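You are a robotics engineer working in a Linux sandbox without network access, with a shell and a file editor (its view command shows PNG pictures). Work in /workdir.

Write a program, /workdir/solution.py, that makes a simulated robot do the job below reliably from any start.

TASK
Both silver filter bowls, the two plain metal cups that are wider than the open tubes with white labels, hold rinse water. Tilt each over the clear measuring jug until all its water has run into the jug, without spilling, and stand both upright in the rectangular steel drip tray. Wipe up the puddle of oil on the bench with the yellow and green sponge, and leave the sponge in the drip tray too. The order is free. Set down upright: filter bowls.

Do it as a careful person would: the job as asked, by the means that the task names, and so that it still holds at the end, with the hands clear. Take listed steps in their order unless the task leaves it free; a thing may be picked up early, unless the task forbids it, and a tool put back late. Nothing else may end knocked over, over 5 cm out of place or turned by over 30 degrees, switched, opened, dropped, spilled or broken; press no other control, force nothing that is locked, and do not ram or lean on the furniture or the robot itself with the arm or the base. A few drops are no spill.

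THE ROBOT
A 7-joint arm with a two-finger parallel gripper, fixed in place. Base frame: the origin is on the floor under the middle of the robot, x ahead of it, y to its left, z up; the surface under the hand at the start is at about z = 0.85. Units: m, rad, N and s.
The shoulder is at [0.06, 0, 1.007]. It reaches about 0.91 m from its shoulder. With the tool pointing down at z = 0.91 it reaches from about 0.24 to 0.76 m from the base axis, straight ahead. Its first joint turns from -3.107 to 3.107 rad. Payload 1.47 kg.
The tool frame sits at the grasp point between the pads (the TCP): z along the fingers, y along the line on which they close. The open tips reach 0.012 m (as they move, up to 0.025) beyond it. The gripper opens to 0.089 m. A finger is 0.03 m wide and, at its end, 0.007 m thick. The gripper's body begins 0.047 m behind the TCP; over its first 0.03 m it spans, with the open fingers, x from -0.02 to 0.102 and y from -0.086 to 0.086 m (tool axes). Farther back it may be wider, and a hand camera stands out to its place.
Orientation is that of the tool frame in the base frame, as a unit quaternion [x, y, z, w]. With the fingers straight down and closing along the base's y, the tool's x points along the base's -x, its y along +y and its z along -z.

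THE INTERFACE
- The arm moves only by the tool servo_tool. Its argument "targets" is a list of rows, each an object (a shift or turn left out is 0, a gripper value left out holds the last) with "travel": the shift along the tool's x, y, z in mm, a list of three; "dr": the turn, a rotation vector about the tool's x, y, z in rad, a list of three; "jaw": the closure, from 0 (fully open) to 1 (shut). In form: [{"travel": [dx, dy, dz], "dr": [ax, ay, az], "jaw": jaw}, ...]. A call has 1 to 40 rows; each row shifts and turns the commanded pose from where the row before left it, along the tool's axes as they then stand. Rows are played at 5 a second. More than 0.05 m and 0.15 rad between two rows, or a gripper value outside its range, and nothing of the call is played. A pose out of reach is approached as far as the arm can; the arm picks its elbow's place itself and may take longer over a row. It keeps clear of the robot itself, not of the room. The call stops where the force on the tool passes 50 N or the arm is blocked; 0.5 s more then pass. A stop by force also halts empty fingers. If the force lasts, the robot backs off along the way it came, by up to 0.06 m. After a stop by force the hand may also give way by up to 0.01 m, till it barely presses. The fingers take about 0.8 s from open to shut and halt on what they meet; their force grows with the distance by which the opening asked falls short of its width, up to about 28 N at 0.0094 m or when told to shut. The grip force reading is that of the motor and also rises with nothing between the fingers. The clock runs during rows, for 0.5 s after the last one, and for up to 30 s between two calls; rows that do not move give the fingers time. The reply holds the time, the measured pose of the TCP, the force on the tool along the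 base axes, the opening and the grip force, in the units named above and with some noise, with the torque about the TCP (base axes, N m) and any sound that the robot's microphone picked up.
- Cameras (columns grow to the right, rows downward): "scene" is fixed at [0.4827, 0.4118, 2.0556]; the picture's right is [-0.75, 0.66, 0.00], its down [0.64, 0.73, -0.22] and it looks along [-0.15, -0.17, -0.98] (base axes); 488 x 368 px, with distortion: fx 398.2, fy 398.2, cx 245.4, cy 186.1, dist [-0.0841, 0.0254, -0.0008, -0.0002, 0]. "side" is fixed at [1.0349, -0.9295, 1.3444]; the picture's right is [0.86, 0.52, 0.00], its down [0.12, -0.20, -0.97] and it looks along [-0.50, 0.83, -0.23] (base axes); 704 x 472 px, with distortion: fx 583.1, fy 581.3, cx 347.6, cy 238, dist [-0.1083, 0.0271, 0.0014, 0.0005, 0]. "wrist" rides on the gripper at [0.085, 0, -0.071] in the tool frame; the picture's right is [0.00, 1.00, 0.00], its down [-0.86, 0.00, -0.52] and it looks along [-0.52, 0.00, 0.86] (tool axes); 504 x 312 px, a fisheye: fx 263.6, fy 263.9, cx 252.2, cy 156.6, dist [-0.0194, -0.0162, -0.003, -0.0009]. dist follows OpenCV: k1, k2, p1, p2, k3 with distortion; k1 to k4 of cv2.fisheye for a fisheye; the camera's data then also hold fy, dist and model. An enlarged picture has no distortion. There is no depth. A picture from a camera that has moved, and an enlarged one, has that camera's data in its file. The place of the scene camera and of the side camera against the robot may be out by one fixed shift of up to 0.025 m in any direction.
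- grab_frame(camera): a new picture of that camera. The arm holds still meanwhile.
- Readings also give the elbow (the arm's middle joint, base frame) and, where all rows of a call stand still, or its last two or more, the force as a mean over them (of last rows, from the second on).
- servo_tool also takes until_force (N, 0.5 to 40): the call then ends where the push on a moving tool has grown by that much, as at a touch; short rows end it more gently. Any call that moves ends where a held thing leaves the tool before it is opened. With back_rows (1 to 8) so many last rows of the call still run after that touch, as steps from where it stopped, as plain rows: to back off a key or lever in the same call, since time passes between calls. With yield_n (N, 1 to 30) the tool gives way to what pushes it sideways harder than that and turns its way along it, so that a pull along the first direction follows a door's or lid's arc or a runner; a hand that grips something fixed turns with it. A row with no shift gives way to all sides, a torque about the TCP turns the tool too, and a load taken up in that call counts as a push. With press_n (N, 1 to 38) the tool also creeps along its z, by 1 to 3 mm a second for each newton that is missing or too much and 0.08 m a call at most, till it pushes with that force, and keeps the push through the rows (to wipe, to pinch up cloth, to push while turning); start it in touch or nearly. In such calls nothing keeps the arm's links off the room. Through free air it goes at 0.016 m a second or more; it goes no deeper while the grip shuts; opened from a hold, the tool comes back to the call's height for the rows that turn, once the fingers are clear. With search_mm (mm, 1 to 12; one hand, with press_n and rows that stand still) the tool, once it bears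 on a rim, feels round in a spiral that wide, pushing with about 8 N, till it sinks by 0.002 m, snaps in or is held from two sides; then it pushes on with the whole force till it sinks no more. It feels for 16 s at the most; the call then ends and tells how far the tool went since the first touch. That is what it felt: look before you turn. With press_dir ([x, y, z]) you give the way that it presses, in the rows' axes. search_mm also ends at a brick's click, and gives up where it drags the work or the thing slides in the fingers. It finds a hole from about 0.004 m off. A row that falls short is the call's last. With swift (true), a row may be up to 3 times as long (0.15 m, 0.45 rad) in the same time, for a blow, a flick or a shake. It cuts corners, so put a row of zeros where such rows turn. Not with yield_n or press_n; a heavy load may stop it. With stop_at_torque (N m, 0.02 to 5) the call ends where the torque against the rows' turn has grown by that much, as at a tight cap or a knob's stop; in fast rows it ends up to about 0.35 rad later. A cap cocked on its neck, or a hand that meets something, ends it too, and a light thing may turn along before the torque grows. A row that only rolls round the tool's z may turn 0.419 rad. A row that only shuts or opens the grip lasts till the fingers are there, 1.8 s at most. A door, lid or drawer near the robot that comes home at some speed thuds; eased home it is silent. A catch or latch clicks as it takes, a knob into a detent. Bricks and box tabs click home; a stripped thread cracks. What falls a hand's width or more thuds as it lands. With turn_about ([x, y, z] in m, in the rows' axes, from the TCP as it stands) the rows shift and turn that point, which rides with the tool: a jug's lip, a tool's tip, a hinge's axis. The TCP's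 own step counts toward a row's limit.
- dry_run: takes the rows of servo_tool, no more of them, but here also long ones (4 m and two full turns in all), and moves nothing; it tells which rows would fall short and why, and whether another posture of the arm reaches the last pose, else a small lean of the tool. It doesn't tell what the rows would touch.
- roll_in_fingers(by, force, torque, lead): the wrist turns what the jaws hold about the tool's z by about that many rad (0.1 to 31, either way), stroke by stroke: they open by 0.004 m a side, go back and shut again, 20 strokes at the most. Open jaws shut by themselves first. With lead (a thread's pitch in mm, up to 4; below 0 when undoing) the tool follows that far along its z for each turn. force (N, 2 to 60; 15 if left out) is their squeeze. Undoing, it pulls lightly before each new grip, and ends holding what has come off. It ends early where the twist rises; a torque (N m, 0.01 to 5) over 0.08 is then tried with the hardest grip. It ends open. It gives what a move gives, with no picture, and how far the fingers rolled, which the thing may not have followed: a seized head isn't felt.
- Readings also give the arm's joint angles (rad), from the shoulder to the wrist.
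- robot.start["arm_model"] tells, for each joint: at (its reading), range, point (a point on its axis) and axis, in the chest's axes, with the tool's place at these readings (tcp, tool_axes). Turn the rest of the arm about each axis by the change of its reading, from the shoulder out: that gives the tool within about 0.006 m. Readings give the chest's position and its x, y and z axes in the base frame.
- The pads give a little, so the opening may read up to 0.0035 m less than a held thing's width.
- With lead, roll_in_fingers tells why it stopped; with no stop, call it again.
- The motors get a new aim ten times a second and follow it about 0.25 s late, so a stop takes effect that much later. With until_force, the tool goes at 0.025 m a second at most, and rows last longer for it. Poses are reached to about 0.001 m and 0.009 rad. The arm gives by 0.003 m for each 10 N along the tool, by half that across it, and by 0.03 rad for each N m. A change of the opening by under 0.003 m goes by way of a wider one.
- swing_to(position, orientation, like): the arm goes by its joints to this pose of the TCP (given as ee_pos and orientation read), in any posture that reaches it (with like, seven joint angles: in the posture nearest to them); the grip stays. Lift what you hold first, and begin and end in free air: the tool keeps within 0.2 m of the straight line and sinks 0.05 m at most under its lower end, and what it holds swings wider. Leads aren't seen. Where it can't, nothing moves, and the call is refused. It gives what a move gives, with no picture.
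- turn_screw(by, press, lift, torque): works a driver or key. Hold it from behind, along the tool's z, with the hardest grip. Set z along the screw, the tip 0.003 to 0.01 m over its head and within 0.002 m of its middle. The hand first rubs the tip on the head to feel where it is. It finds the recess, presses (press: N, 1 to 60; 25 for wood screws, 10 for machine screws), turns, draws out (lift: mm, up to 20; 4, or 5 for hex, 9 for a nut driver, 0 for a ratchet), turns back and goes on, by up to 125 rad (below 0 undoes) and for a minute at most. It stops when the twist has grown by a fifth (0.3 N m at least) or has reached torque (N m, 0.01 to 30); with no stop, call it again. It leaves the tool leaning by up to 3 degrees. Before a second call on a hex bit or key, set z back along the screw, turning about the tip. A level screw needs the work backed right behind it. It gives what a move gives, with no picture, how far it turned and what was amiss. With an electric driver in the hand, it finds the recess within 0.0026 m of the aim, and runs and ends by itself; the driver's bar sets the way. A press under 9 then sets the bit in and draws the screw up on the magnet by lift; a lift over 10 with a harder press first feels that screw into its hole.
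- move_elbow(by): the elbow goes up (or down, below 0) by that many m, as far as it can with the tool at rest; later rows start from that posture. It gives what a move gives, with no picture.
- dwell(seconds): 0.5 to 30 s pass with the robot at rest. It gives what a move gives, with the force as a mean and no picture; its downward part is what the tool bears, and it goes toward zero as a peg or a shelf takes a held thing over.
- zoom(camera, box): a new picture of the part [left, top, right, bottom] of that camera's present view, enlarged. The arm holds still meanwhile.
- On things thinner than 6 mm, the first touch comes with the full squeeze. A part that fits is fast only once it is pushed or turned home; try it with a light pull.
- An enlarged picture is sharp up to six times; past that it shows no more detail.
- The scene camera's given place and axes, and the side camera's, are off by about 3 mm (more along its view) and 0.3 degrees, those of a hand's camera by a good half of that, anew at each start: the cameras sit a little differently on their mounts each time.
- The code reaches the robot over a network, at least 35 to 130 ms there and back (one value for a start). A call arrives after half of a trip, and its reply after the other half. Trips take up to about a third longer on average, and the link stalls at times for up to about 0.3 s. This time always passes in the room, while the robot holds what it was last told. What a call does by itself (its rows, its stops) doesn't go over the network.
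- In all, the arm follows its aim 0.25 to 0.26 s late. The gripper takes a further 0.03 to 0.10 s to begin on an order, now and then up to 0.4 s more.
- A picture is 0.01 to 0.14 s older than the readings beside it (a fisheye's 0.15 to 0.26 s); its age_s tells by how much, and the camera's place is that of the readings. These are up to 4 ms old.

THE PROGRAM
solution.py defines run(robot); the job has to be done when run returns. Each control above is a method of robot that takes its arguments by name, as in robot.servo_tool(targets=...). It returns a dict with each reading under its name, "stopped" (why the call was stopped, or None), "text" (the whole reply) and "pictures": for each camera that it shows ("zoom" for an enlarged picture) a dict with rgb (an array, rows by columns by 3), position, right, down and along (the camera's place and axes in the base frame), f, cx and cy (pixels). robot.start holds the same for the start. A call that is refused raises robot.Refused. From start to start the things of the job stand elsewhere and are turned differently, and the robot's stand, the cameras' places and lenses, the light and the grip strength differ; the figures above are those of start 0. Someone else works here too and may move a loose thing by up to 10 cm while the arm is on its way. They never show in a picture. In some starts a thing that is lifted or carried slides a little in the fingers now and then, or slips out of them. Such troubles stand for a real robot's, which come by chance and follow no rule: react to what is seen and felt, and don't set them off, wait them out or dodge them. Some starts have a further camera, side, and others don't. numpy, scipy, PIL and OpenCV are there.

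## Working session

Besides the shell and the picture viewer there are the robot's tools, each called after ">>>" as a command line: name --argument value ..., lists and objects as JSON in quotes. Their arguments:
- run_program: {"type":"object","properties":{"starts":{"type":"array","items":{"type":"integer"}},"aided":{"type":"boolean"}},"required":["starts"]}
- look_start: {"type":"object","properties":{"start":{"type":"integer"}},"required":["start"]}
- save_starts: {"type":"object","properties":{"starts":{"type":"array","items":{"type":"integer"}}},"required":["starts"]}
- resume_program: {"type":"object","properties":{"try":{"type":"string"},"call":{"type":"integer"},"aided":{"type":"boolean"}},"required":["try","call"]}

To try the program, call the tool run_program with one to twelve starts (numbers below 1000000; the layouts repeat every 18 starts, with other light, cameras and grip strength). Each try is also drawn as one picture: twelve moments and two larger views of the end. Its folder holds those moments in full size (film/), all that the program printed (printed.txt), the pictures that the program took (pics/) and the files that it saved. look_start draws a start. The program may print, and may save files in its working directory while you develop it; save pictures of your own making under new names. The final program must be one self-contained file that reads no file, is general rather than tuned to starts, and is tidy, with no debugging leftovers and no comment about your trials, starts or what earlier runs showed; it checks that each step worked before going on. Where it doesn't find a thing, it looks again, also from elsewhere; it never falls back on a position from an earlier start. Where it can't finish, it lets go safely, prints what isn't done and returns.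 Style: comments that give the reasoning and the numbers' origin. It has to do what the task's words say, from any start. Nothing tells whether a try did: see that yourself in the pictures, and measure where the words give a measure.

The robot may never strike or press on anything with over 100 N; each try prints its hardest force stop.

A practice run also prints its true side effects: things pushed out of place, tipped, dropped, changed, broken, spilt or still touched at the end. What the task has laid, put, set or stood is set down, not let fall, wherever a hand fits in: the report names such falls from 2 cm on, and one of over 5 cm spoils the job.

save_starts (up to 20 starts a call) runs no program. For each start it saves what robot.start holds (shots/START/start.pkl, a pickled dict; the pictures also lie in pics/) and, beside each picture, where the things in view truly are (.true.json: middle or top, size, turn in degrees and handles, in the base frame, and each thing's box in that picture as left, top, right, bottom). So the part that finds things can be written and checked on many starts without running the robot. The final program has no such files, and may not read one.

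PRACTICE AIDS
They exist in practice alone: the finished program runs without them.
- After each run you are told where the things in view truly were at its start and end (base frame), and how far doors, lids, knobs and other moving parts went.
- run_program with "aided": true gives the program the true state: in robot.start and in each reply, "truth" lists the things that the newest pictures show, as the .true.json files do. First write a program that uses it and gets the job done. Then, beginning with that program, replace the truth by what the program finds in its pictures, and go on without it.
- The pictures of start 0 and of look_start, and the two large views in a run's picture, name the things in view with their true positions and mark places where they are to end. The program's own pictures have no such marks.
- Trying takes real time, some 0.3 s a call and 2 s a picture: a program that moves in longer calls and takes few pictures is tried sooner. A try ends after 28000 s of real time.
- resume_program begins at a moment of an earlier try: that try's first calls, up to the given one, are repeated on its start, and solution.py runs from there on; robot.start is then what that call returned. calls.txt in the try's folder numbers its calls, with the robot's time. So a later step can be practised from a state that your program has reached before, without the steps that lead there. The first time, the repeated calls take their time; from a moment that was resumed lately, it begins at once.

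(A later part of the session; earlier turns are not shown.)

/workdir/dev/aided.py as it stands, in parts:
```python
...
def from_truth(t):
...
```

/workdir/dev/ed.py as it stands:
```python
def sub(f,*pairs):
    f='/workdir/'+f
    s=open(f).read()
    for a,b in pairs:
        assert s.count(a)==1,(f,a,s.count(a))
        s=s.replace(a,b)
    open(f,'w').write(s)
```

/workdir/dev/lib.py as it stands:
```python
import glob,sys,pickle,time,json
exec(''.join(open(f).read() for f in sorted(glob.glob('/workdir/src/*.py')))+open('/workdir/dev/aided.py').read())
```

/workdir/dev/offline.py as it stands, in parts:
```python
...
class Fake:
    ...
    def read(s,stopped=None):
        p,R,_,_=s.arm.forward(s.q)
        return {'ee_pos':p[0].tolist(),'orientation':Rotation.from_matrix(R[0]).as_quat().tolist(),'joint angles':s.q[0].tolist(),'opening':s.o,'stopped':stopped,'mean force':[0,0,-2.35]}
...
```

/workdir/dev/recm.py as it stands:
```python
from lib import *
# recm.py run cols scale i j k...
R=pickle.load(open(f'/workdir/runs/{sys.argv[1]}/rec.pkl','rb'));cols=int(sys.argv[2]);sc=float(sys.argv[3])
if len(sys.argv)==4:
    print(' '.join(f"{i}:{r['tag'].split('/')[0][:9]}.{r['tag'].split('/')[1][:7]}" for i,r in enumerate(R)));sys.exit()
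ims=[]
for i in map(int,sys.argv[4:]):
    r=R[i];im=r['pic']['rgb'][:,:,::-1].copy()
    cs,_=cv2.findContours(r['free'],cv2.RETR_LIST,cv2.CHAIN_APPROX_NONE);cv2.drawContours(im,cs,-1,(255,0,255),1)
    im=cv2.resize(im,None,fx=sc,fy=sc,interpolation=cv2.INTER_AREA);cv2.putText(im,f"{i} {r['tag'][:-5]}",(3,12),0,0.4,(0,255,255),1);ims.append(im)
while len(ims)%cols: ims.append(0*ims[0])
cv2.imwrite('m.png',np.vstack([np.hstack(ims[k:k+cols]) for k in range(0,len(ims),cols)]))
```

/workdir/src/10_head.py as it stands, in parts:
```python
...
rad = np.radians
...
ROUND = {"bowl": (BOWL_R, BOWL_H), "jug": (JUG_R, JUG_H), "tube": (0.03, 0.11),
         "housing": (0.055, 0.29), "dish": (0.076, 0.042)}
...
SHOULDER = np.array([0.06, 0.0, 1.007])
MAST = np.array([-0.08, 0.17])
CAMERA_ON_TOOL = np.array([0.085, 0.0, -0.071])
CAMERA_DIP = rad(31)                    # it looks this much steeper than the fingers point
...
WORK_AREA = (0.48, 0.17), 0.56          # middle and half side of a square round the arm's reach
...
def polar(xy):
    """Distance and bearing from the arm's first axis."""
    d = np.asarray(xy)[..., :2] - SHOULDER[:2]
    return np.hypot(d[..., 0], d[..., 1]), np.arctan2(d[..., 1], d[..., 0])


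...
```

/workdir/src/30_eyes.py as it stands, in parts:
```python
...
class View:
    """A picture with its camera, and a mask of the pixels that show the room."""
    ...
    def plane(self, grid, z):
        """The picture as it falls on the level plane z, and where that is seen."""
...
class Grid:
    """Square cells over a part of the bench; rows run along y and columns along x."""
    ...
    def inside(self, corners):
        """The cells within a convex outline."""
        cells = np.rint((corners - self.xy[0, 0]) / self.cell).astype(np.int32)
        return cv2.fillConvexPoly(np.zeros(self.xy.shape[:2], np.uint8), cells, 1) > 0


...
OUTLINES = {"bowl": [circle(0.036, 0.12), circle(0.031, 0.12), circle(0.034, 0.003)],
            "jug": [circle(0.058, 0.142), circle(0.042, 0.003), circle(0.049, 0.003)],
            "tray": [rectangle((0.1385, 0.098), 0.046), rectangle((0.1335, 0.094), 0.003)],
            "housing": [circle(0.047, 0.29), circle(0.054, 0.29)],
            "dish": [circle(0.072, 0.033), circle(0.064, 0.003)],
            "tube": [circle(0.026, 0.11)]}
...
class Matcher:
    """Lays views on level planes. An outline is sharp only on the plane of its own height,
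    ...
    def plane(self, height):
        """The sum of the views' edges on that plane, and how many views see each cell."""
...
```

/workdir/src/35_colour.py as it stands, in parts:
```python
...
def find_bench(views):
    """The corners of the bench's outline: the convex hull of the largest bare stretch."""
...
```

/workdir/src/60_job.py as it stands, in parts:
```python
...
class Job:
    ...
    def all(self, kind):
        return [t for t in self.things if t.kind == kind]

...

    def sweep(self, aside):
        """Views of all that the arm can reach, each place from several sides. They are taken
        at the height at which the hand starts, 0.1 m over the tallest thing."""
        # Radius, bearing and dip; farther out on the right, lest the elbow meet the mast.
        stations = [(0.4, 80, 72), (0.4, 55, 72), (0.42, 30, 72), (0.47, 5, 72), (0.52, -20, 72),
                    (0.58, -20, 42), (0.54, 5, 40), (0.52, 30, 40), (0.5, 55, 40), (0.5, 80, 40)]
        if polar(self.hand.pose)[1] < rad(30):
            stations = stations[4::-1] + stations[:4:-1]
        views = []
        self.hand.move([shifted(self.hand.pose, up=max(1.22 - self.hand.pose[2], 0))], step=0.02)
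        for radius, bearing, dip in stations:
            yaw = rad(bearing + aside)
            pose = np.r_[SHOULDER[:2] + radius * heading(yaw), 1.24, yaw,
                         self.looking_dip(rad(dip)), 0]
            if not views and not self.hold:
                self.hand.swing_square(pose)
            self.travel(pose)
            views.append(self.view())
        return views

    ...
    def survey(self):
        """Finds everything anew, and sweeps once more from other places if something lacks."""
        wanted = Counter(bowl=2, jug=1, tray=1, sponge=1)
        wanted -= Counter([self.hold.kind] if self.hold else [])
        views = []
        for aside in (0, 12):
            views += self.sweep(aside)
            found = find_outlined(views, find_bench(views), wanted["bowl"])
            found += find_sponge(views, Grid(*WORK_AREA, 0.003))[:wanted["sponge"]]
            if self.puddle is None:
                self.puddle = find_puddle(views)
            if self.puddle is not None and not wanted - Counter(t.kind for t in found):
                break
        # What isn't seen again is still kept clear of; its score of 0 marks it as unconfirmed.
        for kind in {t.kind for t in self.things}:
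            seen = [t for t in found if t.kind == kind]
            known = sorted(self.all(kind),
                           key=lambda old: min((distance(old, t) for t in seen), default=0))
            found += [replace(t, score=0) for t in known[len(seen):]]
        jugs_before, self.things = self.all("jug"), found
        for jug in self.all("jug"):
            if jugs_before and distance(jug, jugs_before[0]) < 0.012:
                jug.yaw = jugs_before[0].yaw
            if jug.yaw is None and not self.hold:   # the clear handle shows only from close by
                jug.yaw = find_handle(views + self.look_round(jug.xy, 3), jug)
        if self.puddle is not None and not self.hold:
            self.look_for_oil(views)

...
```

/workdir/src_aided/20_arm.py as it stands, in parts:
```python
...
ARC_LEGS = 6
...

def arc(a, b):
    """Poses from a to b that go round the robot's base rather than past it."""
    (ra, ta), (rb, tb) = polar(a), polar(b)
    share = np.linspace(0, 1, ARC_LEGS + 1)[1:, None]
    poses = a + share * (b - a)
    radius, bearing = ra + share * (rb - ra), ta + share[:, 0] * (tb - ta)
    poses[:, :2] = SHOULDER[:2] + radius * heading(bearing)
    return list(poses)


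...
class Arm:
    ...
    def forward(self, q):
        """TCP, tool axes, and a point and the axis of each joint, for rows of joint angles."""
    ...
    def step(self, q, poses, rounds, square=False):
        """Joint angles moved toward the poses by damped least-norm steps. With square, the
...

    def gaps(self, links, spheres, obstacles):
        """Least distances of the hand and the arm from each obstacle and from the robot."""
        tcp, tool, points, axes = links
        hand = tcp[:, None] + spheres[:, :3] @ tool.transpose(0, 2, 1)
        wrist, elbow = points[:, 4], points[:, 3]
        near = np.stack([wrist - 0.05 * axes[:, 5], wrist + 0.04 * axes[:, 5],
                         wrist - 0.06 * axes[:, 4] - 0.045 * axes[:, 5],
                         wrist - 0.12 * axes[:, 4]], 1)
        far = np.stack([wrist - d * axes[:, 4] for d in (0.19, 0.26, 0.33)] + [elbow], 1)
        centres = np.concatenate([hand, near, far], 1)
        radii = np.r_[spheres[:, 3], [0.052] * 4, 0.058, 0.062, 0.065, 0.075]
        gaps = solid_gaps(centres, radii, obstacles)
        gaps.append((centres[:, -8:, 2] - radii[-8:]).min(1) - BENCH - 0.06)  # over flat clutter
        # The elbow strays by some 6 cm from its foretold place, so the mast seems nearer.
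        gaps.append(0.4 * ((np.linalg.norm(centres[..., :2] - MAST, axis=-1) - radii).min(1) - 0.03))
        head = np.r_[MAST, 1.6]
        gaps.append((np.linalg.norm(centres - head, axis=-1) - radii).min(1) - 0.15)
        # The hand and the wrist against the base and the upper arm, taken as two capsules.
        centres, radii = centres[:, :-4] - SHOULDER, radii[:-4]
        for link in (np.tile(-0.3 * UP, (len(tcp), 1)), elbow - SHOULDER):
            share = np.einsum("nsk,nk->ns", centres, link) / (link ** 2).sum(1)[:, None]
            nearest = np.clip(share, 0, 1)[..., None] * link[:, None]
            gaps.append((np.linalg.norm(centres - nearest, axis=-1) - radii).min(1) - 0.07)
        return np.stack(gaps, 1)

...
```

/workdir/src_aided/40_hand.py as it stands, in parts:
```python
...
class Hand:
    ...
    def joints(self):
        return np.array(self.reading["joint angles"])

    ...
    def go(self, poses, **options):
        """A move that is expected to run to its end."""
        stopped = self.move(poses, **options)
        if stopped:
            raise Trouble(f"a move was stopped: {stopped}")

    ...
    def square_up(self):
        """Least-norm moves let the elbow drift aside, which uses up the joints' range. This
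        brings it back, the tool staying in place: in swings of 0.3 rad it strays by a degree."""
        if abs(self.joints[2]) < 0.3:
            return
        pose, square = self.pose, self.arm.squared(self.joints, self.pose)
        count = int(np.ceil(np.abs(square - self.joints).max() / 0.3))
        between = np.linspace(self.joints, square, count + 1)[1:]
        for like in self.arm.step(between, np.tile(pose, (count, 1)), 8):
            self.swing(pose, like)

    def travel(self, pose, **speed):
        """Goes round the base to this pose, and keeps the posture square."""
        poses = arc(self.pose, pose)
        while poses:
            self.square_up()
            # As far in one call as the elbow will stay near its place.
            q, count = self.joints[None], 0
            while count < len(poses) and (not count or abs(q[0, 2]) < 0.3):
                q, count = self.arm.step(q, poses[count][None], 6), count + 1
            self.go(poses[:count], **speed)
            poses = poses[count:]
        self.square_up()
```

```bash
cd /workdir && ls src && cd dev && export OMP_NUM_THREADS=1 && (python offline.py -b $(seq 0 2 16) > o1.txt 2>&1 & python offline.py -b $(seq 1 2 17) > o2.txt 2>&1; wait; cat o1.txt o2.txt | sed -E 's/\(a[-0-9]+,d[0-9]+\)//g' | cut -c1-260); cd .. && cat src/*.py dev/aided.py > solution.py && python -m pyflakes solution.py 2>&1 | head; python -c "import ast;ast.parse(open('solution.py').read())"
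```

```text
10_head.py
20_arm.py
30_eyes.py
35_colour.py
40_hand.py
50_holds.py
60_job.py
0  ok takes:0.2/99 wipew:1.8/16 setd:0.1/615 takeb:0.5/17 pourp:2.1/12 setd:3.6/106 takeb:0.4/31 pourp:2.0/15 setd:1.8/86 gap-0.011 (-3, 'setd:0.1/615', 'travel<travel<sweep<survey', '') sw93/2.23 15s
2  ok takeb:3.1/6 pourp:1.9/10 setd:1.9/317 takes:2.0/141 wipew:0.3/106 setd:1.0/219 takeb:0.4/32 pourp:1.9/11 setd:5.0/12 gap-0.029 (-4, 'takeb:3.1/6', 'travel<travel<take_bowl<do_next', '') sw88/2.47 13s
4  ok takes:0.2/129 wipew:0.5/115 setd:0.3/255 takeb:0.4/26 pourp:1.9/9 setd:2.3/42 takeb:0.3/36 pourp:2.0/11 setd:2.7/50 gap-0.011 (-3, '', 'travel<travel<sweep<survey', '') sw83/2.38 14s
6  ok takes:1.3/112 wipew:0.5/103 setd:0.4/202 takeb:0.3/26 pourp:1.9/10 setd:3.0/49 takeb:0.3/41 pourp:2.0/12 setd:3.1/40 gap-0.011 (-3, '', 'travel<travel<sweep<survey', '') sw76/2.19 15s
8  ok takes:0.4/97 wipew:0.5/108 setd:0.2/448 takeb:0.6/18 pourp:2.0/11 setd:2.8/90 takeb:0.3/19 pourp:1.9/11 setd:4.4/41 gap-0.011 (-3, '', 'travel<travel<sweep<survey', '') sw91/2.56 13s
10  ok takeb:0.2/34 pourp:2.0/11 setd:2.0/266 takes:0.8/93 wipew:0.3/85 setd:1.0/172 takeb:0.3/21 pourp:1.9/11 setd:7.4/6 gap-0.011 (-3, '', 'travel<travel<sweep<survey', '') sw71/2.47 11s
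12  ok takes:3.3/48 wipew:0.6/81 setd:0.2/389 takeb:0.6/16 pourp:1.9/13 setd:2.9/116 takeb:0.4/36 pourp:2.0/13 setd:2.9/76 gap-0.011 (-3, '', 'travel<travel<sweep<survey', '') sw80/2.37 14s
14  ok takes:0.3/75 wipew:0.4/63 setd:0.2/453 takeb:0.5/24 pourp:2.0/13 setd:3.1/134 takeb:0.3/34 pourp:1.9/13 setd:3.9/45 gap-0.011 (-3, '', 'travel<travel<sweep<survey', '') sw91/2.47 13s
16  ok takeb:1.2/31 pourp:2.0/9 setd:2.0/214 takes:0.2/162 wipew:0.5/115 setd:0.7/260 takeb:0.3/27 pourp:2.3/11 setd:3.6/10 gap-0.017 (-4, 'takeb:1.2/31', 'travel<travel<take_bowl<do_next', '') sw88/2.49 14s
1  ok takes:1.8/104 wipew:0.4/112 setd:0.3/295 takeb:0.4/20 pourp:2.7/8 setd:2.5/138 takeb:0.4/33 pourp:2.3/12 setd:2.7/48 gap-0.011 (-3, '', 'travel<travel<sweep<survey', '') sw80/2.36 15s
3  ok takeb:0.9/28 pourp:3.7/9 setd:2.1/650 takeb:0.3/39 pourp:2.0/11 setd:2.0/142 takes:1.4/162 wipew:0.4/117 setd:1.8/86 gap-0.025 (-4, 'pourp:3.7/9', 'travel<travel<pour<do_next', '') sw82/1.85 16s
5  ok takes:0.4/108 wipew:0.7/72 setd:0.3/297 takeb:0.5/18 pourp:2.0/7 setd:2.4/68 takeb:0.4/22 pourp:2.0/10 setd:2.8/35 gap-0.011 (-3, 'setd:0.3/297', 'travel<travel<sweep<survey', '') sw89/2.35 14s
7  ok takes:0.5/114 wipew:0.3/103 setd:0.3/185 takeb:0.5/18 pourp:2.0/11 setd:2.4/50 takeb:0.4/33 pourp:2.0/13 setd:2.7/33 gap-0.011 (-3, 'setd:0.3/185', 'travel<travel<sweep<survey', '') sw86/2.22 14s
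9  ok takeb:2.4/9 pourp:2.3/10 setd:2.2/270 takes:0.8/72 wipew:0.3/89 setd:0.4/188 takeb:0.3/21 pourp:1.9/9 setd:3.5/35 gap-0.011 (-3, '', 'travel<travel<sweep<survey', '') sw77/2.42 12s
11  ok takes:0.2/162 wipew:0.5/107 setd:0.1/470 takeb:0.6/25 pourp:2.0/13 setd:1.9/85 takeb:0.3/40 pourp:2.0/13 setd:3.9/8 gap-0.011 (-3, '', 'travel<travel<sweep<survey', '') sw80/2.63 11s
13  ok takeb:0.2/31 pourp:1.9/10 setd:2.0/429 takes:0.3/162 wipew:0.4/108 setd:1.0/156 takeb:0.3/41 pourp:2.0/13 setd:3.7/11 gap-0.011 (-3, '', 'travel<travel<sweep<survey', '') sw76/2.52 12s
15  ok takeb:0.6/14 pourp:2.0/13 setd:1.9/315 takes:0.2/99 wipew:0.4/90 setd:2.7/99 takeb:0.4/32 pourp:2.0/13 setd:2.0/48 gap-0.011 (-3, '', 'travel<travel<sweep<survey', '') sw70/2.47 13s
17  ok takes:0.2/162 wipew:0.4/115 setd:0.2/440 takeb:0.4/17 pourp:1.9/8 setd:3.0/105 takeb:0.3/34 pourp:1.9/11 setd:4.3/36 gap-0.011 (-3, 'setd:0.2/440', 'travel<travel<sweep<survey', '') sw83/2.45 15s
python3.13: No module named pyflakes
```

```bash
cd /workdir/dev && export OMP_NUM_THREADS=1 && python - <<'EOF'
from ed import sub
sub('src/60_job.py',("def sweep(self, aside):","def sweep(self, between):"),
('''        at the height at which the hand starts, 0.1 m over the tallest thing."""''','''        at the height at which the hand starts, 0.1 m over the tallest thing; with between,
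        from halfway between the usual places."""'''),
('''            stations = stations[4::-1] + stations[:4:-1]
''','''            stations = stations[4::-1] + stations[:4:-1]
        if between:
            stations = np.add(stations[1:], stations[:-1]) / 2
'''),
("yaw = rad(bearing + aside)","yaw = rad(bearing)"),
('''        for aside in (0, 12):
            views += self.sweep(aside)''','''        for between in (False, True):
            views += self.sweep(between)'''))
EOF
cat t4.py; (python offline.py -v $(seq 0 2 16) > o1.txt 2>&1 & python offline.py -v $(seq 1 2 17) > o2.txt 2>&1; wait; cat o1.txt o2.txt | sed -E 's/ ok .* gap/ ok gap/' | cut -c1-260)
```

```text
from lib import *
import common
for d in sorted(glob.glob(sys.argv[1])):
    L=pickle.load(open(d+'/log.pkl','rb'))
    arm=Arm(common.load(0))
    q=np.array([r['joint angles'] for n,name,k,r in L if 'joint angles' in r]);ns=[n for n,name,k,r in L if 'joint angles' in r]
    g=arm.gaps(arm.forward(q),hand_spheres(0.07),[])
    i=g[:,1].argmin()
    print(d[-7:],g.min(0).round(3),ns[i],q[i].round(2),arm.forward(q[i:i+1])[2][0,3].round(3),'J3max',np.abs(q[:,2]).max())
0  ok gap+0.015 (-14, 'pourp:2.3/14(a-92,d30)', 'pour<do_next<work<trial', [1.3, 0.2, -0.2, 1.9, -0.7, 2.4, 0.9]) sw66/2.23 12s
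2  ok gap-0.029 (-4, 'takeb:3.1/6(a-136,d30)', 'travel<travel<take_bowl<do_next', [-0.5, -1.0, 0.5, 2.5, 0.5, 0.7, -0.1]) sw60/2.47 12s
4  ok gap+0.015 (-14, 'pourp:2.0/11(a73,d30)', 'pour<do_next<work<trial', [-0.4, 0.5, -0.1, 1.6, 1.1, 2.2, -0.7]) sw50/2.38 11s
6  ok gap+0.015 (-14, 'pourp:2.0/12(a73,d30)', 'pour<do_next<work<trial', [-0.5, 0.5, -0.1, 1.6, 1.2, 2.3, -0.7]) sw49/2.19 11s
8  ok gap+0.015 (-14, 'pourp:2.0/11(a-54,d30)', 'pour<do_next<work<trial', [1.0, 0.1, -0.3, 2.1, -1.2, 2.0, 0.7]) sw64/2.56 11s
10  ok gap+0.008 (-14, 'setd:7.4/6(a-30,d30)', 'withdraw<do_next<work<trial', [0.2, 0.5, -0.3, 1.7, -1.5, 0.5, 1.9]) sw48/2.47 12s
12  ok gap+0.005 (-9, 'takes:3.3/48(a77,d70)', 'feel_through<take_sponge<do_next<work', [0.7, 0.3, 0.2, 1.9, 0.3, 0.9, -1.7]) sw52/2.37 13s
14  ok gap+0.002 (-4, 'pourp:2.0/13(a21,d30)', 'travel<travel<pour<do_next', [-0.2, -0.8, 0.4, 2.6, 1.3, 0.7, -1.4]) sw61/2.47 13s
16  ok gap-0.017 (-4, 'takeb:1.2/31(a-91,d30)', 'travel<travel<take_bowl<do_next', [-0.5, -0.8, 0.5, 2.4, 0.9, 0.8, -0.8]) sw60/2.49 11s
1  ok gap+0.012 (-14, 'pourp:2.7/8(a73,d45)', 'pour<do_next<work<trial', [-0.3, 0.8, -0.1, 1.3, 1.3, 2.5, -0.3]) sw47/2.36 12s
3  ok gap-0.025 (-4, 'pourp:3.7/9(a2,d45)', 'travel<travel<pour<do_next', [-0.5, -1.2, 0.5, 2.6, 0.9, 1.0, -0.7]) sw52/1.85 10s
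5  ok gap+0.015 (-14, 'pourp:2.1/9(a111,d30)', 'pour<do_next<work<trial', [-0.3, 0.5, -0.1, 1.5, 0.7, 2.6, -1.0]) sw57/2.35 9s
7  ok gap+0.015 (-14, 'pourp:2.0/13(a91,d30)', 'pour<do_next<work<trial', [-0.4, 0.6, -0.1, 1.3, 1.0, 2.5, -0.7]) sw54/2.22 10s
9  ok gap+0.014 (-14, 'takeb:2.4/9(a121,d30)', 'feel_through<take_bowl<do_next<work', [-0.1, 0.8, 0.2, 1.2, 0.6, 1.9, -2.4]) sw49/2.42 9s
11  ok gap+0.010 (-4, '', 'travel<travel<look_round<survey', [-0.4, -0.5, 0.4, 2.1, 0.3, 1.0, -0.2]) sw48/2.63 14s
13  ok gap+0.003 (-4, '', 'travel<travel<look_round<survey', [-0.5, -0.5, 0.4, 2.1, 0.4, 1.0, -0.3]) sw48/2.52 12s
15  ok gap+0.009 (-12, 'setd:2.7/99(a-27,d70)', 'withdraw<do_next<work<trial', [-0.3, 0.1, 0.1, 2.2, -0.3, 0.6, 0.8]) sw46/2.47 13s
17  ok gap+0.004 (-4, '', 'travel<travel<look_round<survey', [-0.3, -0.6, 0.4, 2.2, 0.3, 1.0, -0.3]) sw54/2.45 14s
```

```bash
cd /workdir/dev && export OMP_NUM_THREADS=1 && python - <<'EOF'
from ed import sub
sub('src/20_arm.py',("def arc(a, b):","def arc(a, b, legs=ARC_LEGS):"),
("np.linspace(0, 1, ARC_LEGS + 1)","np.linspace(0, 1, legs + 1)"),
('''    def gaps(self, links''','''    def astray(self, q):
        """Whether the elbow has drifted too far from its square place. It moves some 0.25 m
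        for each rad of the third joint, so less is allowed near the mast."""
        room = np.linalg.norm(self.forward(q[None])[2][0, 3, :2] - MAST) - ELBOW_R - MAST_R
        return abs(q[2]) > np.clip(4 * room, 0.08, 0.3)

    def gaps(self, links'''),
("0.058, 0.062, 0.065, 0.075]","0.058, 0.062, 0.065, ELBOW_R]"),
('''        # The elbow strays by some 6 cm from its foretold place, so the mast seems nearer.
        gaps.append(0.4 * ((np.linalg.norm(centres[..., :2] - MAST, axis=-1) - radii).min(1) - 0.03))
''','''        # The elbow strays by some centimetres from its foretold place, so the mast seems nearer.
        to_mast = np.linalg.norm(centres[..., :2] - MAST, axis=-1) - radii - MAST_R
        gaps.append(0.4 * to_mast.min(1))
'''))
sub('src/10_head.py',("MAST = np.array([-0.08, 0.17])\n","MAST, MAST_R, ELBOW_R = np.array([-0.08, 0.17]), 0.03, 0.075\n"))
sub('src/40_hand.py',("        if abs(self.joints[2]) < 0.3:\n","        if not self.arm.astray(self.joints):\n"),
('''    def travel(self, pose, **speed):
        """Goes round the base to this pose, and keeps the posture square."""
        poses = arc(self.pose, pose)
''','''    def travel(self, pose, step, turn):
        """Goes round the base to this pose, a row a leg, and keeps the posture square."""
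        length = np.linalg.norm(np.diff([self.pose] + arc(self.pose, pose), axis=0)[:, :3], axis=1)
        legs = max(ARC_LEGS * length.max() / step, np.linalg.norm((pose - self.pose)[3:]) / turn)
        poses = arc(self.pose, pose, int(1.05 * legs) + 1)
'''),
("            q, count = self.joints[None], 0\n","            q, count = self.joints, 0\n"),
("(not count or abs(q[0, 2]) < 0.3)","not (count and self.arm.astray(q))"),
("q, count = self.arm.step(q, poses[count][None], 6), count + 1","q, count = self.arm.step(q[None], poses[count][None], 3)[0], count + 1"),
("self.go(poses[:count], **speed)","self.go(poses[:count], step=step, turn=turn)"))
EOF
(python offline.py -v -b $(seq 0 2 16) > o1.txt 2>&1 & python offline.py -v $(seq 1 2 17) > o2.txt 2>&1; wait; cat o1.txt o2.txt | sed -E 's/ ok .* gap/ ok gap/' | cut -c1-260)
```

```text
0  ok gap+0.015 (-14, 'pourp:2.3/14(a-92,d30)', 'pour<do_next<work<trial', [1.2, 0.2, -0.0, 1.9, -0.7, 2.4, 1.0]) sw76/2.23 14s
2  ok gap+0.005 (-4, 'takeb:3.1/6(a-136,d30)', 'travel<travel<take_bowl<do_next', [-0.4, -0.6, 0.2, 2.3, 0.7, 1.0, -1.1]) sw101/2.47 13s
4  ok gap+0.015 (-14, 'pourp:2.0/11(a73,d30)', 'pour<do_next<work<trial', [-0.5, 0.5, -0.0, 1.6, 1.1, 2.2, -0.7]) sw72/2.38 10s
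6  ok gap+0.015 (-14, 'pourp:2.0/12(a73,d30)', 'pour<do_next<work<trial', [-0.5, 0.5, -0.0, 1.6, 1.1, 2.2, -0.7]) sw82/2.19 12s
8  ok gap+0.015 (-14, 'pourp:2.0/11(a-54,d30)', 'pour<do_next<work<trial', [1.0, 0.1, -0.3, 2.1, -1.2, 2.0, 0.7]) sw87/2.56 12s
10  ok gap+0.008 (-14, 'setd:7.4/6(a-30,d30)', 'withdraw<do_next<work<trial', [0.2, 0.5, -0.3, 1.7, -1.5, 0.5, 1.9]) sw60/2.47 12s
12  ok gap+0.005 (-9, 'takes:3.3/48(a77,d70)', 'feel_through<take_sponge<do_next<work', [0.7, 0.3, 0.3, 1.9, 0.3, 0.9, -1.6]) sw80/2.37 12s
14  ok gap+0.015 (-14, 'pourp:1.9/13(a-37,d30)', 'pour<do_next<work<trial', [0.7, 0.0, 0.0, 2.2, -1.4, 1.8, 0.7]) sw91/2.47 13s
16  ok gap+0.009 (-4, 'takeb:1.2/31(a-91,d30)', 'travel<travel<take_bowl<do_next', [-0.3, -0.6, 0.2, 2.3, 0.7, 0.9, -1.0]) sw73/2.49 14s
1  ok gap+0.012 (-14, 'pourp:2.7/8(a73,d45)', 'pour<do_next<work<trial', [-0.4, 0.8, 0.0, 1.3, 1.2, 2.5, -0.3]) sw54/2.36 12s
3  ok gap+0.009 (-4, 'pourp:3.7/9(a2,d45)', 'travel<travel<pour<do_next', [-0.2, -0.9, 0.2, 2.6, 0.8, 1.1, -1.1]) sw55/1.85 13s
5  ok gap+0.015 (-14, 'pourp:2.1/9(a111,d30)', 'pour<do_next<work<trial', [-0.4, 0.5, 0.0, 1.5, 0.7, 2.6, -1.0]) sw60/2.35 9s
7  ok gap+0.015 (-14, 'pourp:2.0/13(a91,d30)', 'pour<do_next<work<trial', [-0.3, 0.6, -0.2, 1.3, 1.1, 2.5, -0.7]) sw58/2.22 10s
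9  ok gap+0.014 (-14, 'takeb:2.4/9(a121,d30)', 'feel_through<take_bowl<do_next<work', [-0.0, 0.8, 0.1, 1.2, 0.6, 2.0, -2.4]) sw48/2.42 12s
11  ok gap+0.015 (-14, 'pourp:2.0/13(a91,d30)', 'pour<do_next<work<trial', [-0.3, 0.5, -0.1, 1.5, 1.0, 2.5, -0.8]) sw54/2.63 11s
13  ok gap+0.014 (-4, '', 'travel<travel<look_round<survey', [-0.4, -0.5, 0.2, 2.1, 0.4, 1.0, -0.6]) sw52/2.52 10s
15  ok gap+0.009 (-12, 'setd:2.7/99(a-27,d70)', 'withdraw<do_next<work<trial', [-0.3, 0.1, 0.0, 2.2, -0.3, 0.6, 0.8]) sw48/2.47 10s
17  ok gap+0.013 (-4, '', 'travel<travel<look_round<survey', [-0.3, -0.5, 0.2, 2.2, 0.4, 1.1, -0.6]) sw57/2.45 11s
```

```bash
cd /workdir && cat src/*.py dev/aided.py > solution.py && python -c "import ast;ast.parse(open('solution.py').read())"
```

```text
(no output)
```

>>> run_program --starts '[58,59,60]' --aided true

```text
start 58: the program ran to its end; ended at 644 s after 446 calls; force stops 0; side effects: none; picture: runs/017_start58/film.png
truly, at the start (base frame, m): filter bowl middle [0.303, 0.116, 0.91], turned -51.0 degrees; measuring jug middle [0.559, 0.007, 0.922], turned 17.0 degrees; drip tray top [0.719, -0.245, 0.854], turned -43.0 degrees; filter bowl middle [0.182, 0.42, 0.91], turned 47.0 degrees; sponge middle [0.524, 0.461, 0.866]
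truly, at the end (base frame, m): filter bowl middle [0.744, -0.34, 0.914], turned -45.0 degrees; measuring jug middle [0.559, 0.007, 0.922], turned 17.0 degrees; drip tray top [0.719, -0.245, 0.854], turned -43.0 degrees; filter bowl middle [0.622, -0.222, 0.914], turned -49.0 degrees; sponge middle [0.725, -0.238, 0.87]; metal sleeve middle [0.795, 0.039, 0.905], turned -33.0 degrees; drip tray middle [0.719, -0.245, 0.875], turned -43.0 degrees; filter housing middle [0.7, 0.227, 0.995], turned -41.0 degrees; metal sleeve middle [0.902, 0.018, 0.905], turned -43.0 degrees
truly, parts that move: tare key slides from 0 (shut) to 2 (open) mm: -0 at the start, -0 to -0 on the way, -0 at the end; ultrasonic bath timer knob turns from 0 (shut) to 270 (open) degrees: 0 at the start, 0 to 0 on the way, 0 at the end; ultrasonic bath power button slides from 0 (shut) to 2 (open) mm: -0 at the start, -0 to -0 on the way, -0 at the end
['both bowls emptied and standing in the tray']

start 59: the program ran to its end; ended at 547 s after 348 calls; force stops 0; side effects: none; picture: runs/017_start59/film.png
truly, at the start (base frame, m): filter bowl middle [0.254, 0.218, 0.91], turned -89.0 degrees; measuring jug middle [0.443, 0.029, 0.922], turned 44.0 degrees; drip tray top [0.695, -0.261, 0.854], turned 120.0 degrees; filter bowl middle [0.138, 0.303, 0.91], turned -28.0 degrees; sponge middle [0.587, 0.308, 0.866]
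truly, at the end (base frame, m): filter bowl middle [0.777, -0.313, 0.914], turned 125.0 degrees; measuring jug middle [0.443, 0.029, 0.922], turned 44.0 degrees; drip tray top [0.695, -0.261, 0.854], turned 120.0 degrees; filter bowl middle [0.694, -0.159, 0.914], turned -178.0 degrees; sponge middle [0.685, -0.264, 0.87]; drip tray middle [0.695, -0.261, 0.875], turned 120.0 degrees; metal sleeve middle [0.795, -0.032, 0.905], turned -33.0 degrees
truly, parts that move: tare key slides from 0 (shut) to 2 (open) mm: -0 at the start, -0 to -0 on the way, -0 at the end; ultrasonic bath power button slides from 0 (shut) to 2 (open) mm: -0 at the start, -0 to -0 on the way, -0 at the end; ultrasonic bath timer knob turns from 0 (shut) to 270 (open) degrees: 0 at the start, 0 to 0 on the way, 0 at the end; sander trigger turns from 0 (shut) to 6 (open) degrees: -0 at the start, -0 to -0 on the way, -0 at the end
done

start 60: the program ran to its end; ended at 598 s after 383 calls; force stops 0; side effects: none; picture: runs/017_start60/film.png
truly, at the start (base frame, m): filter bowl middle [0.414, 0.123, 0.91], turned -161.0 degrees; measuring jug middle [0.557, -0.022, 0.922], turned 61.0 degrees; drip tray top [0.754, -0.213, 0.854], turned -134.0 degrees; filter bowl middle [0.331, 0.308, 0.91], turned 23.0 degrees; sponge middle [0.53, 0.406, 0.866]
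truly, at the end (base frame, m): filter bowl middle [0.722, -0.305, 0.914], turned -106.0 degrees; measuring jug middle [0.557, -0.022, 0.922], turned 61.0 degrees; drip tray top [0.754, -0.213, 0.854], turned -134.0 degrees; filter bowl middle [0.775, -0.119, 0.914], turned -69.0 degrees; sponge middle [0.739, -0.202, 0.87]; filter housing middle [0.771, 0.156, 0.995], turned -41.0 degrees; metal sleeve middle [0.866, -0.031, 0.905], turned -33.0 degrees; drip tray middle [0.754, -0.213, 0.875], turned -134.0 degrees
truly, parts that move: tare key slides from 0 (shut) to 2 (open) mm: -0 at the start, -0 to -0 on the way, -0 at the end; ultrasonic bath timer knob turns from 0 (shut) to 270 (open) degrees: 0 at the start, 0 to 0 on the way, 0 at the end; ultrasonic bath power button slides from 0 (shut) to 2 (open) mm: -0 at the start, -0 to -0 on the way, -0 at the end; sander trigger turns from 0 (shut) to 6 (open) degrees: -0 at the start, -0 to -0 on the way, -0 at the end
['both bowls emptied and standing in the tray']
```

```bash
cd /workdir; cat runs/017_start58/out.txt; for s in 59 60; do grep -E "survey|Trouble|#|END" runs/017_start$s/out.txt; done
```

```text
survey 59 13 tra0.88/e6/a0 hou0.66/e4 dis0.71/e3 bow0.64/e4 bow0.58/e5 jug0.69/e4/a-1 spo0.95/e4/a0 tubes 3 oil 1119
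take the sponge 59 0.2/130
 confirm 64 sponge 0.95 shift 4/e2/a1
 hold 69 take_sponge o0.0466 g5.5
wipe 69 -0.6/118
 hold 76 touch_down o0.0466 g5.0
 hold 88 wipe o0.0467 g5.3
 oil left 0
set the sponge down 97 -15.2/263
 hold 100 set_down o0.0467 g5.1
 hold 103 touch_down o0.0467 g4.6
survey 145 10 tra0.89/e6/a0 hou0.74/e4 dis0.73/e3 bow0.63/e4 bow0.54/e3 jug0.74/e4/a-1 spo0.99/e3/a-1 tubes 3 oil 0
take a bowl 145 2.6/26
 confirm 160 bowl 0.91 shift 4/e5
 confirm 163 bowl 1.06 shift 2/e4
 confirm 166 bowl 1.04 shift 1/e3
 hold 170 take_bowl o0.0715 g23.6 fit1.00 rim26 dip30 e[ 2  0 -3  0]
 hold 173 take_bowl o0.0715 g23.9 fit1.09 rim25 dip32 e[ 1  0 -4 -2]
pour 173 2.1/11
 hold 176 pour o0.0715 g23.9 fit1.22 rim26 dip32 e[ 2  0 -4  2]
 hold 179 pour o0.0715 g24.2 fit1.03 rim26 dip29 e[ 3  0 -3  0]
 confirm 179 jug 1.02 shift 4/e7/a-1
 hold 185 pour o0.0715 g23.7 fit1.06 rim28 dip29 e[ 2  0 -1  0]
set the bowl down 186 -14.1/35
 hold 193 set_down o0.0715 g23.6 fit1.30 rim26 dip29 e[ 3  0 -3  0]
 hold 196 touch_down o0.0715 g23.6 fit1.22 rim26 dip29 e[ 2  0 -3  0]
survey 252 10 tra0.80/e6/a0 hou0.70/e5 dis0.72/e3 bow0.62/e4 bow0.56/e2 jug0.63/e5/a-1 spo0.88/e8/a-1 tubes 3 oil 0
take a bowl 252 2.4/36
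 confirm 260 bowl 0.75 shift 8/e4
 confirm 263 bowl 1.08 shift 3/e3
 confirm 266 bowl 0.89 shift 1/e2
 hold 270 take_bowl o0.0736 g23.4 fit0.96 rim-22 dip30 e[ 2  1 -3  0]
Trouble: the bowl has slid down in the fingers
 hold 272 recover o0.0736 g23.9 fit0.95 rim-21 dip28 e[ 2  1 -1 -3]
 hold 274 touch_down o0.0736 g23.9 fit0.98 rim-22 dip30 e[ 2  1 -3  0]
survey 318 10 tra0.85/e6/a0 hou0.72/e4 dis0.72/e4 bow0.62/e3 bow0.58/e2 jug0.66/e5/a-1 spo0.90/e7/a0 tubes 3 oil 0
take a bowl 318 2.4/34
 confirm 331 bowl 0.83 shift 4/e3
 confirm 334 bowl 0.98 shift 1/e2
 confirm 337 bowl 1.11 shift 0/e2
 hold 341 take_bowl o0.0716 g23.8 fit0.89 rim27 dip28 e[ 3  0 -3 -1]
 hold 344 take_bowl o0.0716 g23.9 fit0.99 rim27 dip28 e[ 3  0 -2 -2]
pour 344 2.1/11
 hold 351 pour o0.0716 g23.5 fit0.94 rim26 dip27 e[ 5  0 -3  1]
 hold 354 pour o0.0712 g23.8 fit0.94 rim22 dip28 e[ 3  0 -1 -1]
 confirm 354 jug 0.78 shift 2/e4/a-1
 hold 360 pour o0.0712 g23.9 fit0.96 rim21 dip30 e[ 3  0 -3  0]
set the bowl down 361 -13.7/46
 hold 367 set_down o0.0712 g24.0 fit1.07 rim21 dip29 e[ 3  0 -3  1]
 hold 370 touch_down o0.0712 g23.4 fit1.00 rim21 dip29 e[ 3  0 -2  0]
survey 446 19 tra0.68/e6/a0 hou0.72/e4 dis0.67/e4 bow0.61/e3 jug0.59/e4/a-1 spo0.91/e6/a0 bow0.00/e2 tubes 3 oil 0
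END ['both bowls emptied and standing in the tray'] 644.4
survey 65 13 tra0.97/e3/a-1 hou0.95/e0 dis0.70/e4 bow0.65/e4 bow0.54/e5 jug0.63/e3/a2 spo0.92/e4/a-0 tubes 3 oil 1170
survey 169 10 tra0.98/e1/a1 hou0.92/e0 dis0.70/e4 bow0.59/e2 bow0.49/e5 jug0.67/e3/a2 spo0.95/e2/a-0 tubes 3 oil 0
survey 258 10 tra0.94/e3/a0 hou0.94/e0 dis0.70/e4 bow0.63/e1 bow0.53/e3 jug0.56/e5/a2 spo0.92/e3/a2 tubes 3 oil 0
survey 348 10 tra0.93/e3/a-1 hou0.94/e0 dis0.71/e6 bow0.68/e3 bow0.64/e4 jug0.53/e5/a2 spo0.86/e6/a-2 tubes 3 oil 0
END [] 547.3
survey 56 13 tra0.82/e4/a0 hou0.78/e1 dis0.69/e5 bow0.66/e4 bow0.64/e5 jug0.66/e4/a-2 spo0.94/e1/a-1 tubes 2 oil 1107
survey 171 10 tra0.82/e4/a0 hou0.80/e1 dis0.72/e5 bow0.65/e4 bow0.63/e5 jug0.64/e1/a-2 spo0.99/e2/a0 tubes 3 oil 0
survey 263 10 tra0.70/e4/a0 hou0.78/e1 dis0.70/e5 bow0.66/e4 bow0.46/e7 jug0.68/e2/a-2 spo0.97/e2/a0 tubes 3 oil 0
survey 383 19 tra0.70/e4/a-1 hou0.79/e1 dis0.72/e5 bow0.49/e1 jug0.61/e3/a-2 spo0.97/e2/a0 bow0.00/e7 tubes 3 oil 0
END ['both bowls emptied and standing in the tray'] 597.4
```

```bash
cd /workdir/dev && export OMP_NUM_THREADS=1 && cat > data.py <<'EOF'
from lib import *
import common
def load(d): return pickle.load(open(d+'/rec.pkl','rb'))
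def view_of(r):
    v=View(r['pic']);v.free=r['free'];return v
def truths(recs):
    T=[]
    for r in recs[::-1]:
        for tt in r['truth']:
            t=from_truth(tt)
            if t and tt.get('centre',[0,0,0])[2]<1.05 and not any(o.kind==t.kind and np.linalg.norm(o.xy-t.xy)<0.02 for o in T): T.append(t)
    return T
def sweeps(*pats):
    for d in sorted(sum((glob.glob('/workdir/runs/'+a) for a in pats),[])):
        try: R=load(d)
        except Exception: continue
        S=[];k=0
        for r in R+[dict(tag='')]:
            if 'sweep' in r['tag']: S.append(r);continue
            if S:
                for i in (range(0,len(S),10) if len(S)%10==0 else [0]): yield f'{d[14:].replace("start","")}.{k}',S[i:i+10];k+=1
            S=[]
EOF
cat > t20.py <<'EOF'
from data import *
for name,S in sweeps(*sys.argv[1:]):
    V=[view_of(r) for r in S];T=truths(S);B=find_bench(V);M=Matcher(V,Grid(*WORK_AREA,0.002));ins=M.grid.inside(B);o=name
    for kind in('bowl','jug'):
        votes=M.votes(OUTLINES[kind],0.0);free=ins.copy()
        for t in T:
            near=M.grid.near(t.xy,0.012)
            if t.kind==kind:
                c=M.plane(OUTLINES[kind][0][0])[1][near].mean()
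                o+=f' {kind}{t.xy.round(2)} {votes[near].max():.2f} n{c:.0f} {"" if ins[near].all() else "OUT"}'
            if t.kind in('housing','dish','bowl',kind): free&=~M.grid.near(t.xy,ROUND[t.kind][0]+0.025)
        f=np.where(free,votes,-1);o+=f' false {f.max():.2f}{M.grid.xy[np.unravel_index(f.argmax(),f.shape)].round(2)} |'
    print(o)
EOF
python t20.py '017_*'; python recm.py 017_start58 4 0.75 | tr ' ' '\n' | wc -l; python - <<'EOF'
from data import *
S=list(sweeps('017_start58'))[-1][1]
ims=[r['pic']['rgb'][:,:,::-1] for r in S]
cv2.imwrite('m.png',np.vstack([np.hstack(ims[:3]),np.hstack(ims[7:10])]))
EOF
```

```text
017_58.0 bowl[0.3  0.12] 0.58 n4  bowl[0.18 0.42] 0.64 n6  false 0.38[0.8  0.04] | jug[0.55 0.  ] 0.69 n5  false 0.31[1.04 0.23] |
017_58.1 bowl[0.3  0.12] 0.54 n2  bowl[0.18 0.42] 0.63 n4  false 0.42[0.8  0.04] | jug[0.55 0.  ] 0.74 n5  false 0.32[1.04 0.23] |
017_58.2 bowl[ 0.74 -0.34] 0.56 n3  bowl[0.18 0.42] 0.62 n5  false 0.41[0.8  0.04] | jug[0.55 0.  ] 0.63 n5  false 0.33[1.04 0.23] |
017_58.3 bowl[ 0.74 -0.34] 0.58 n3  bowl[0.19 0.42] 0.62 n6  false 0.40[0.8  0.04] | jug[0.55 0.  ] 0.66 n5  false 0.33[1.04 0.23] |
017_58.4 bowl[ 0.74 -0.34] 0.56 n3 OUT bowl[ 0.62 -0.22] 0.69 n6  false 0.38[0.8  0.04] | jug[0.55 0.  ] 0.59 n5  false 0.31[1.03 0.23] |
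017_59.0 bowl[0.25 0.22] 0.65 n2  bowl[0.14 0.3 ] 0.54 n2  false 0.35[ 0.8  -0.03] | jug[0.43 0.02] 0.63 n2  false 0.44[1.04 0.17] |
017_59.1 bowl[0.25 0.22] 0.59 n2  bowl[0.14 0.3 ] 0.49 n2  false 0.35[ 0.8  -0.03] | jug[0.43 0.02] 0.67 n2  false 0.43[1.04 0.17] |
017_59.2 bowl[ 0.78 -0.31] 0.63 n3  bowl[0.14 0.3 ] 0.53 n2  false 0.35[ 0.8  -0.03] | jug[0.43 0.02] 0.56 n3  false 0.43[1.04 0.17] |
017_59.3 bowl[ 0.78 -0.31] 0.68 n3  bowl[ 0.69 -0.16] 0.64 n6  false 0.35[ 0.8  -0.03] | jug[0.43 0.02] 0.53 n3  false 0.42[1.04 0.17] |
017_60.0 bowl[0.41 0.12] 0.64 n4  bowl[0.33 0.31] 0.66 n5  false 0.36[ 0.86 -0.03] | jug[ 0.55 -0.03] 0.66 n6  false 0.37[0.49 0.73] |
017_60.1 bowl[0.41 0.12] 0.63 n4  bowl[0.33 0.31] 0.65 n5  false 0.38[ 0.87 -0.03] | jug[ 0.55 -0.03] 0.64 n5  false 0.36[0.49 0.73] |
017_60.2 bowl[ 0.72 -0.3 ] 0.69 n3 OUT bowl[0.33 0.31] 0.66 n5  false 0.37[ 0.86 -0.03] | jug[ 0.55 -0.03] 0.68 n6  false 0.39[0.49 0.73] |
017_60.3 bowl[ 0.72 -0.3 ] 0.70 n3 OUT bowl[ 0.78 -0.12] 0.53 n5  false 0.37[ 0.86 -0.03] | jug[ 0.55 -0.03] 0.63 n6  false 0.39[0.49 0.73] |
96
```

View /workdir/dev/m.png

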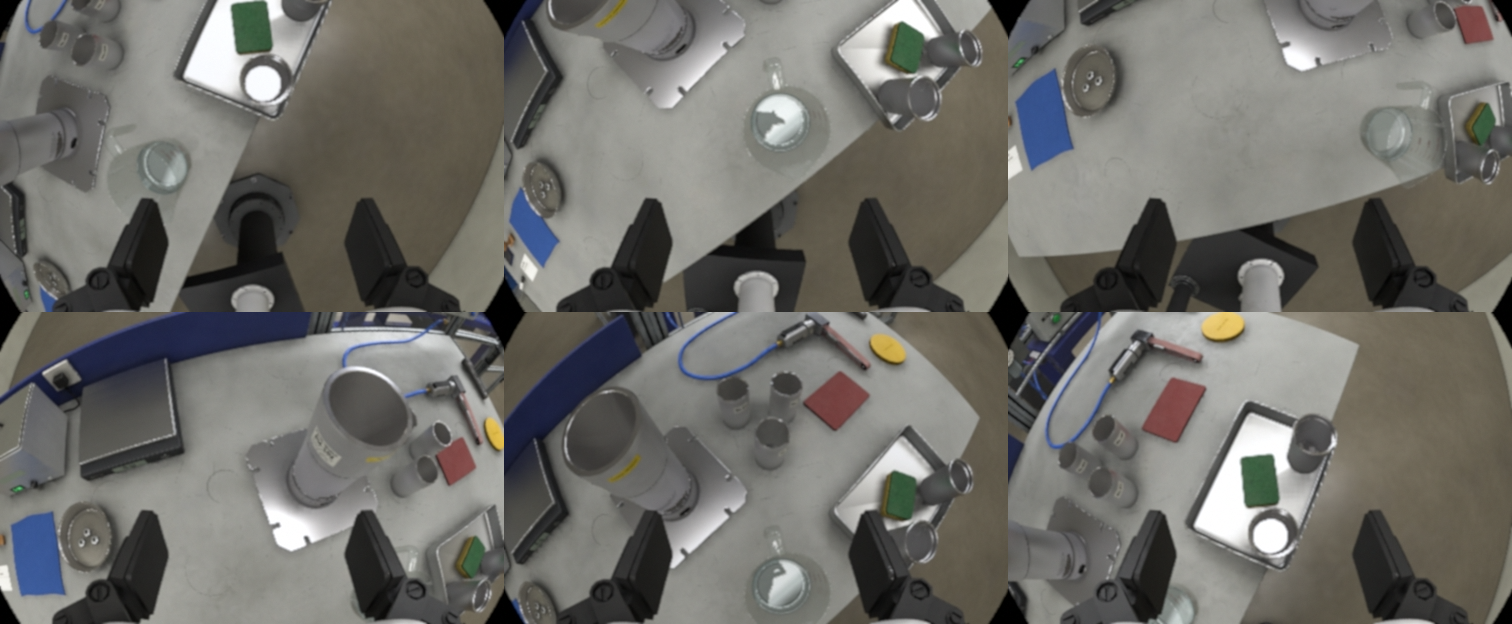

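```bash
cd /workdir/dev && export OMP_NUM_THREADS=1 && ls -l --time-style=full-iso ../runs/017_start5[89]/ ../runs/017_start60 | cut -c24-100 | head -40; ls ../runs/017_start58/pics | wc -l; du -sh ../runs/017_start58; df -h /workdir | tail -1; cat > t20.py <<'EOF'
from data import *
A=[];F=[];J=[];FJ=[]
for name,S in sweeps(*sys.argv[1:]):
    V=[view_of(r) for r in S];T=truths(S);B=find_bench(V);M=Matcher(V,Grid(*WORK_AREA,0.002));ins=M.grid.inside(B)&(polar(M.grid.xy)[0]<0.92)
    vb=M.votes(OUTLINES['bowl'],0.0);vt=ndimage.maximum_filter(M.votes(OUTLINES['tube'],0.0),5);vj=M.votes(OUTLINES['jug'],0.0);free=ins.copy()
    for t in T:
        near=M.grid.near(t.xy,0.012)
        if t.kind=='bowl':
            i=np.where(near,vb,-1).argmax();A.append((vb.flat[i],vt.flat[i],vb.flat[i]-vt.flat[i]))
        if t.kind=='jug': J.append(vj[near].max());jug=t
        if t.kind in('housing','dish','bowl'): free&=~M.grid.near(t.xy,ROUND[t.kind][0]+0.025)
    F.append((vb[free].max(),vb[free&(vt<vb+0.15)].max()));FJ.append(vj[free&~M.grid.near(jug.xy,0.05)].max())
for n,x in(('true bowl: b,t,b-t',A),('false bowl',F),('jug',J),('false jug',FJ)): print(n,np.percentile(x,[0,10,50,90,100],axis=0).T.round(2).tolist())
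EOF
python t20.py '017_*' '016_start5[234]' '010_start4[0-4]'
```

```text
t     9413 1970-01-01 00:00:00.000000000 +0000 calls.txt
t     4096 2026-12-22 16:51:46.602466561 +0000 film
t  1304092 1970-01-01 00:00:00.000000000 +0000 film.png
t   954784 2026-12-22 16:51:07.106468335 +0000 log.pkl
t     2659 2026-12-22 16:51:07.066468336 +0000 out.txt
t    12288 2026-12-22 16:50:55.540205008 +0000 pics
t       48 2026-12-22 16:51:07.066468336 +0000 printed.txt
t 60678881 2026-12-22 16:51:07.098468335 +0000 rec.pkl
t    73427 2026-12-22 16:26:17.233195362 +0000 solution.py



t     7318 1970-01-01 00:00:00.000000000 +0000 calls.txt
t     4096 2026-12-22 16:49:23.330472995 +0000 film
t  1269150 1970-01-01 00:00:00.000000000 +0000 film.png
t   778344 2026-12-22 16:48:45.022474715 +0000 log.pkl
t     2099 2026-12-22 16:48:44.966474718 +0000 out.txt
t     4096 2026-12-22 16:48:36.801424876 +0000 pics
t        5 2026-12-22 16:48:44.966474718 +0000 printed.txt
t 44884590 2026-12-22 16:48:45.014474716 +0000 rec.pkl
t    73427 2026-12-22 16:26:18.637839241 +0000 solution.py



t     8074 1970-01-01 00:00:00.000000000 +0000 calls.txt
t     4096 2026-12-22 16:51:25.298467518 +0000 film
t  1367283 1970-01-01 00:00:00.000000000 +0000 film.png
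t   824976 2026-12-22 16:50:30.754469967 +0000 log.pkl
t     2165 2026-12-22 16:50:30.710469969 +0000 out.txt
t     4096 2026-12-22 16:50:18.218395000 +0000 pics
t       48 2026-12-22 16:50:30.710469969 +0000 printed.txt
t 50564079 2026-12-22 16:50:30.746469967 +0000 rec.pkl
t    73427 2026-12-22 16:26:16.564700323 +0000 solution.py
198
82M	../runs/017_start58
/dev/vda        252G  2.9G   79G   4% /
true bowl: b,t,b-t [[0.49, 0.54, 0.64, 0.71, 0.79], [0.33, 0.39, 0.49, 0.63, 0.7], [-0.09, -0.01, 0.16, 0.25, 0.31]]
false bowl [[0.35, 0.35, 0.38, 0.42, 0.43], [0.23, 0.24, 0.28, 0.33, 0.38]]
jug [0.53, 0.55, 0.64, 0.7, 0.78]
false jug [0.25, 0.25, 0.3, 0.37, 0.39]
```

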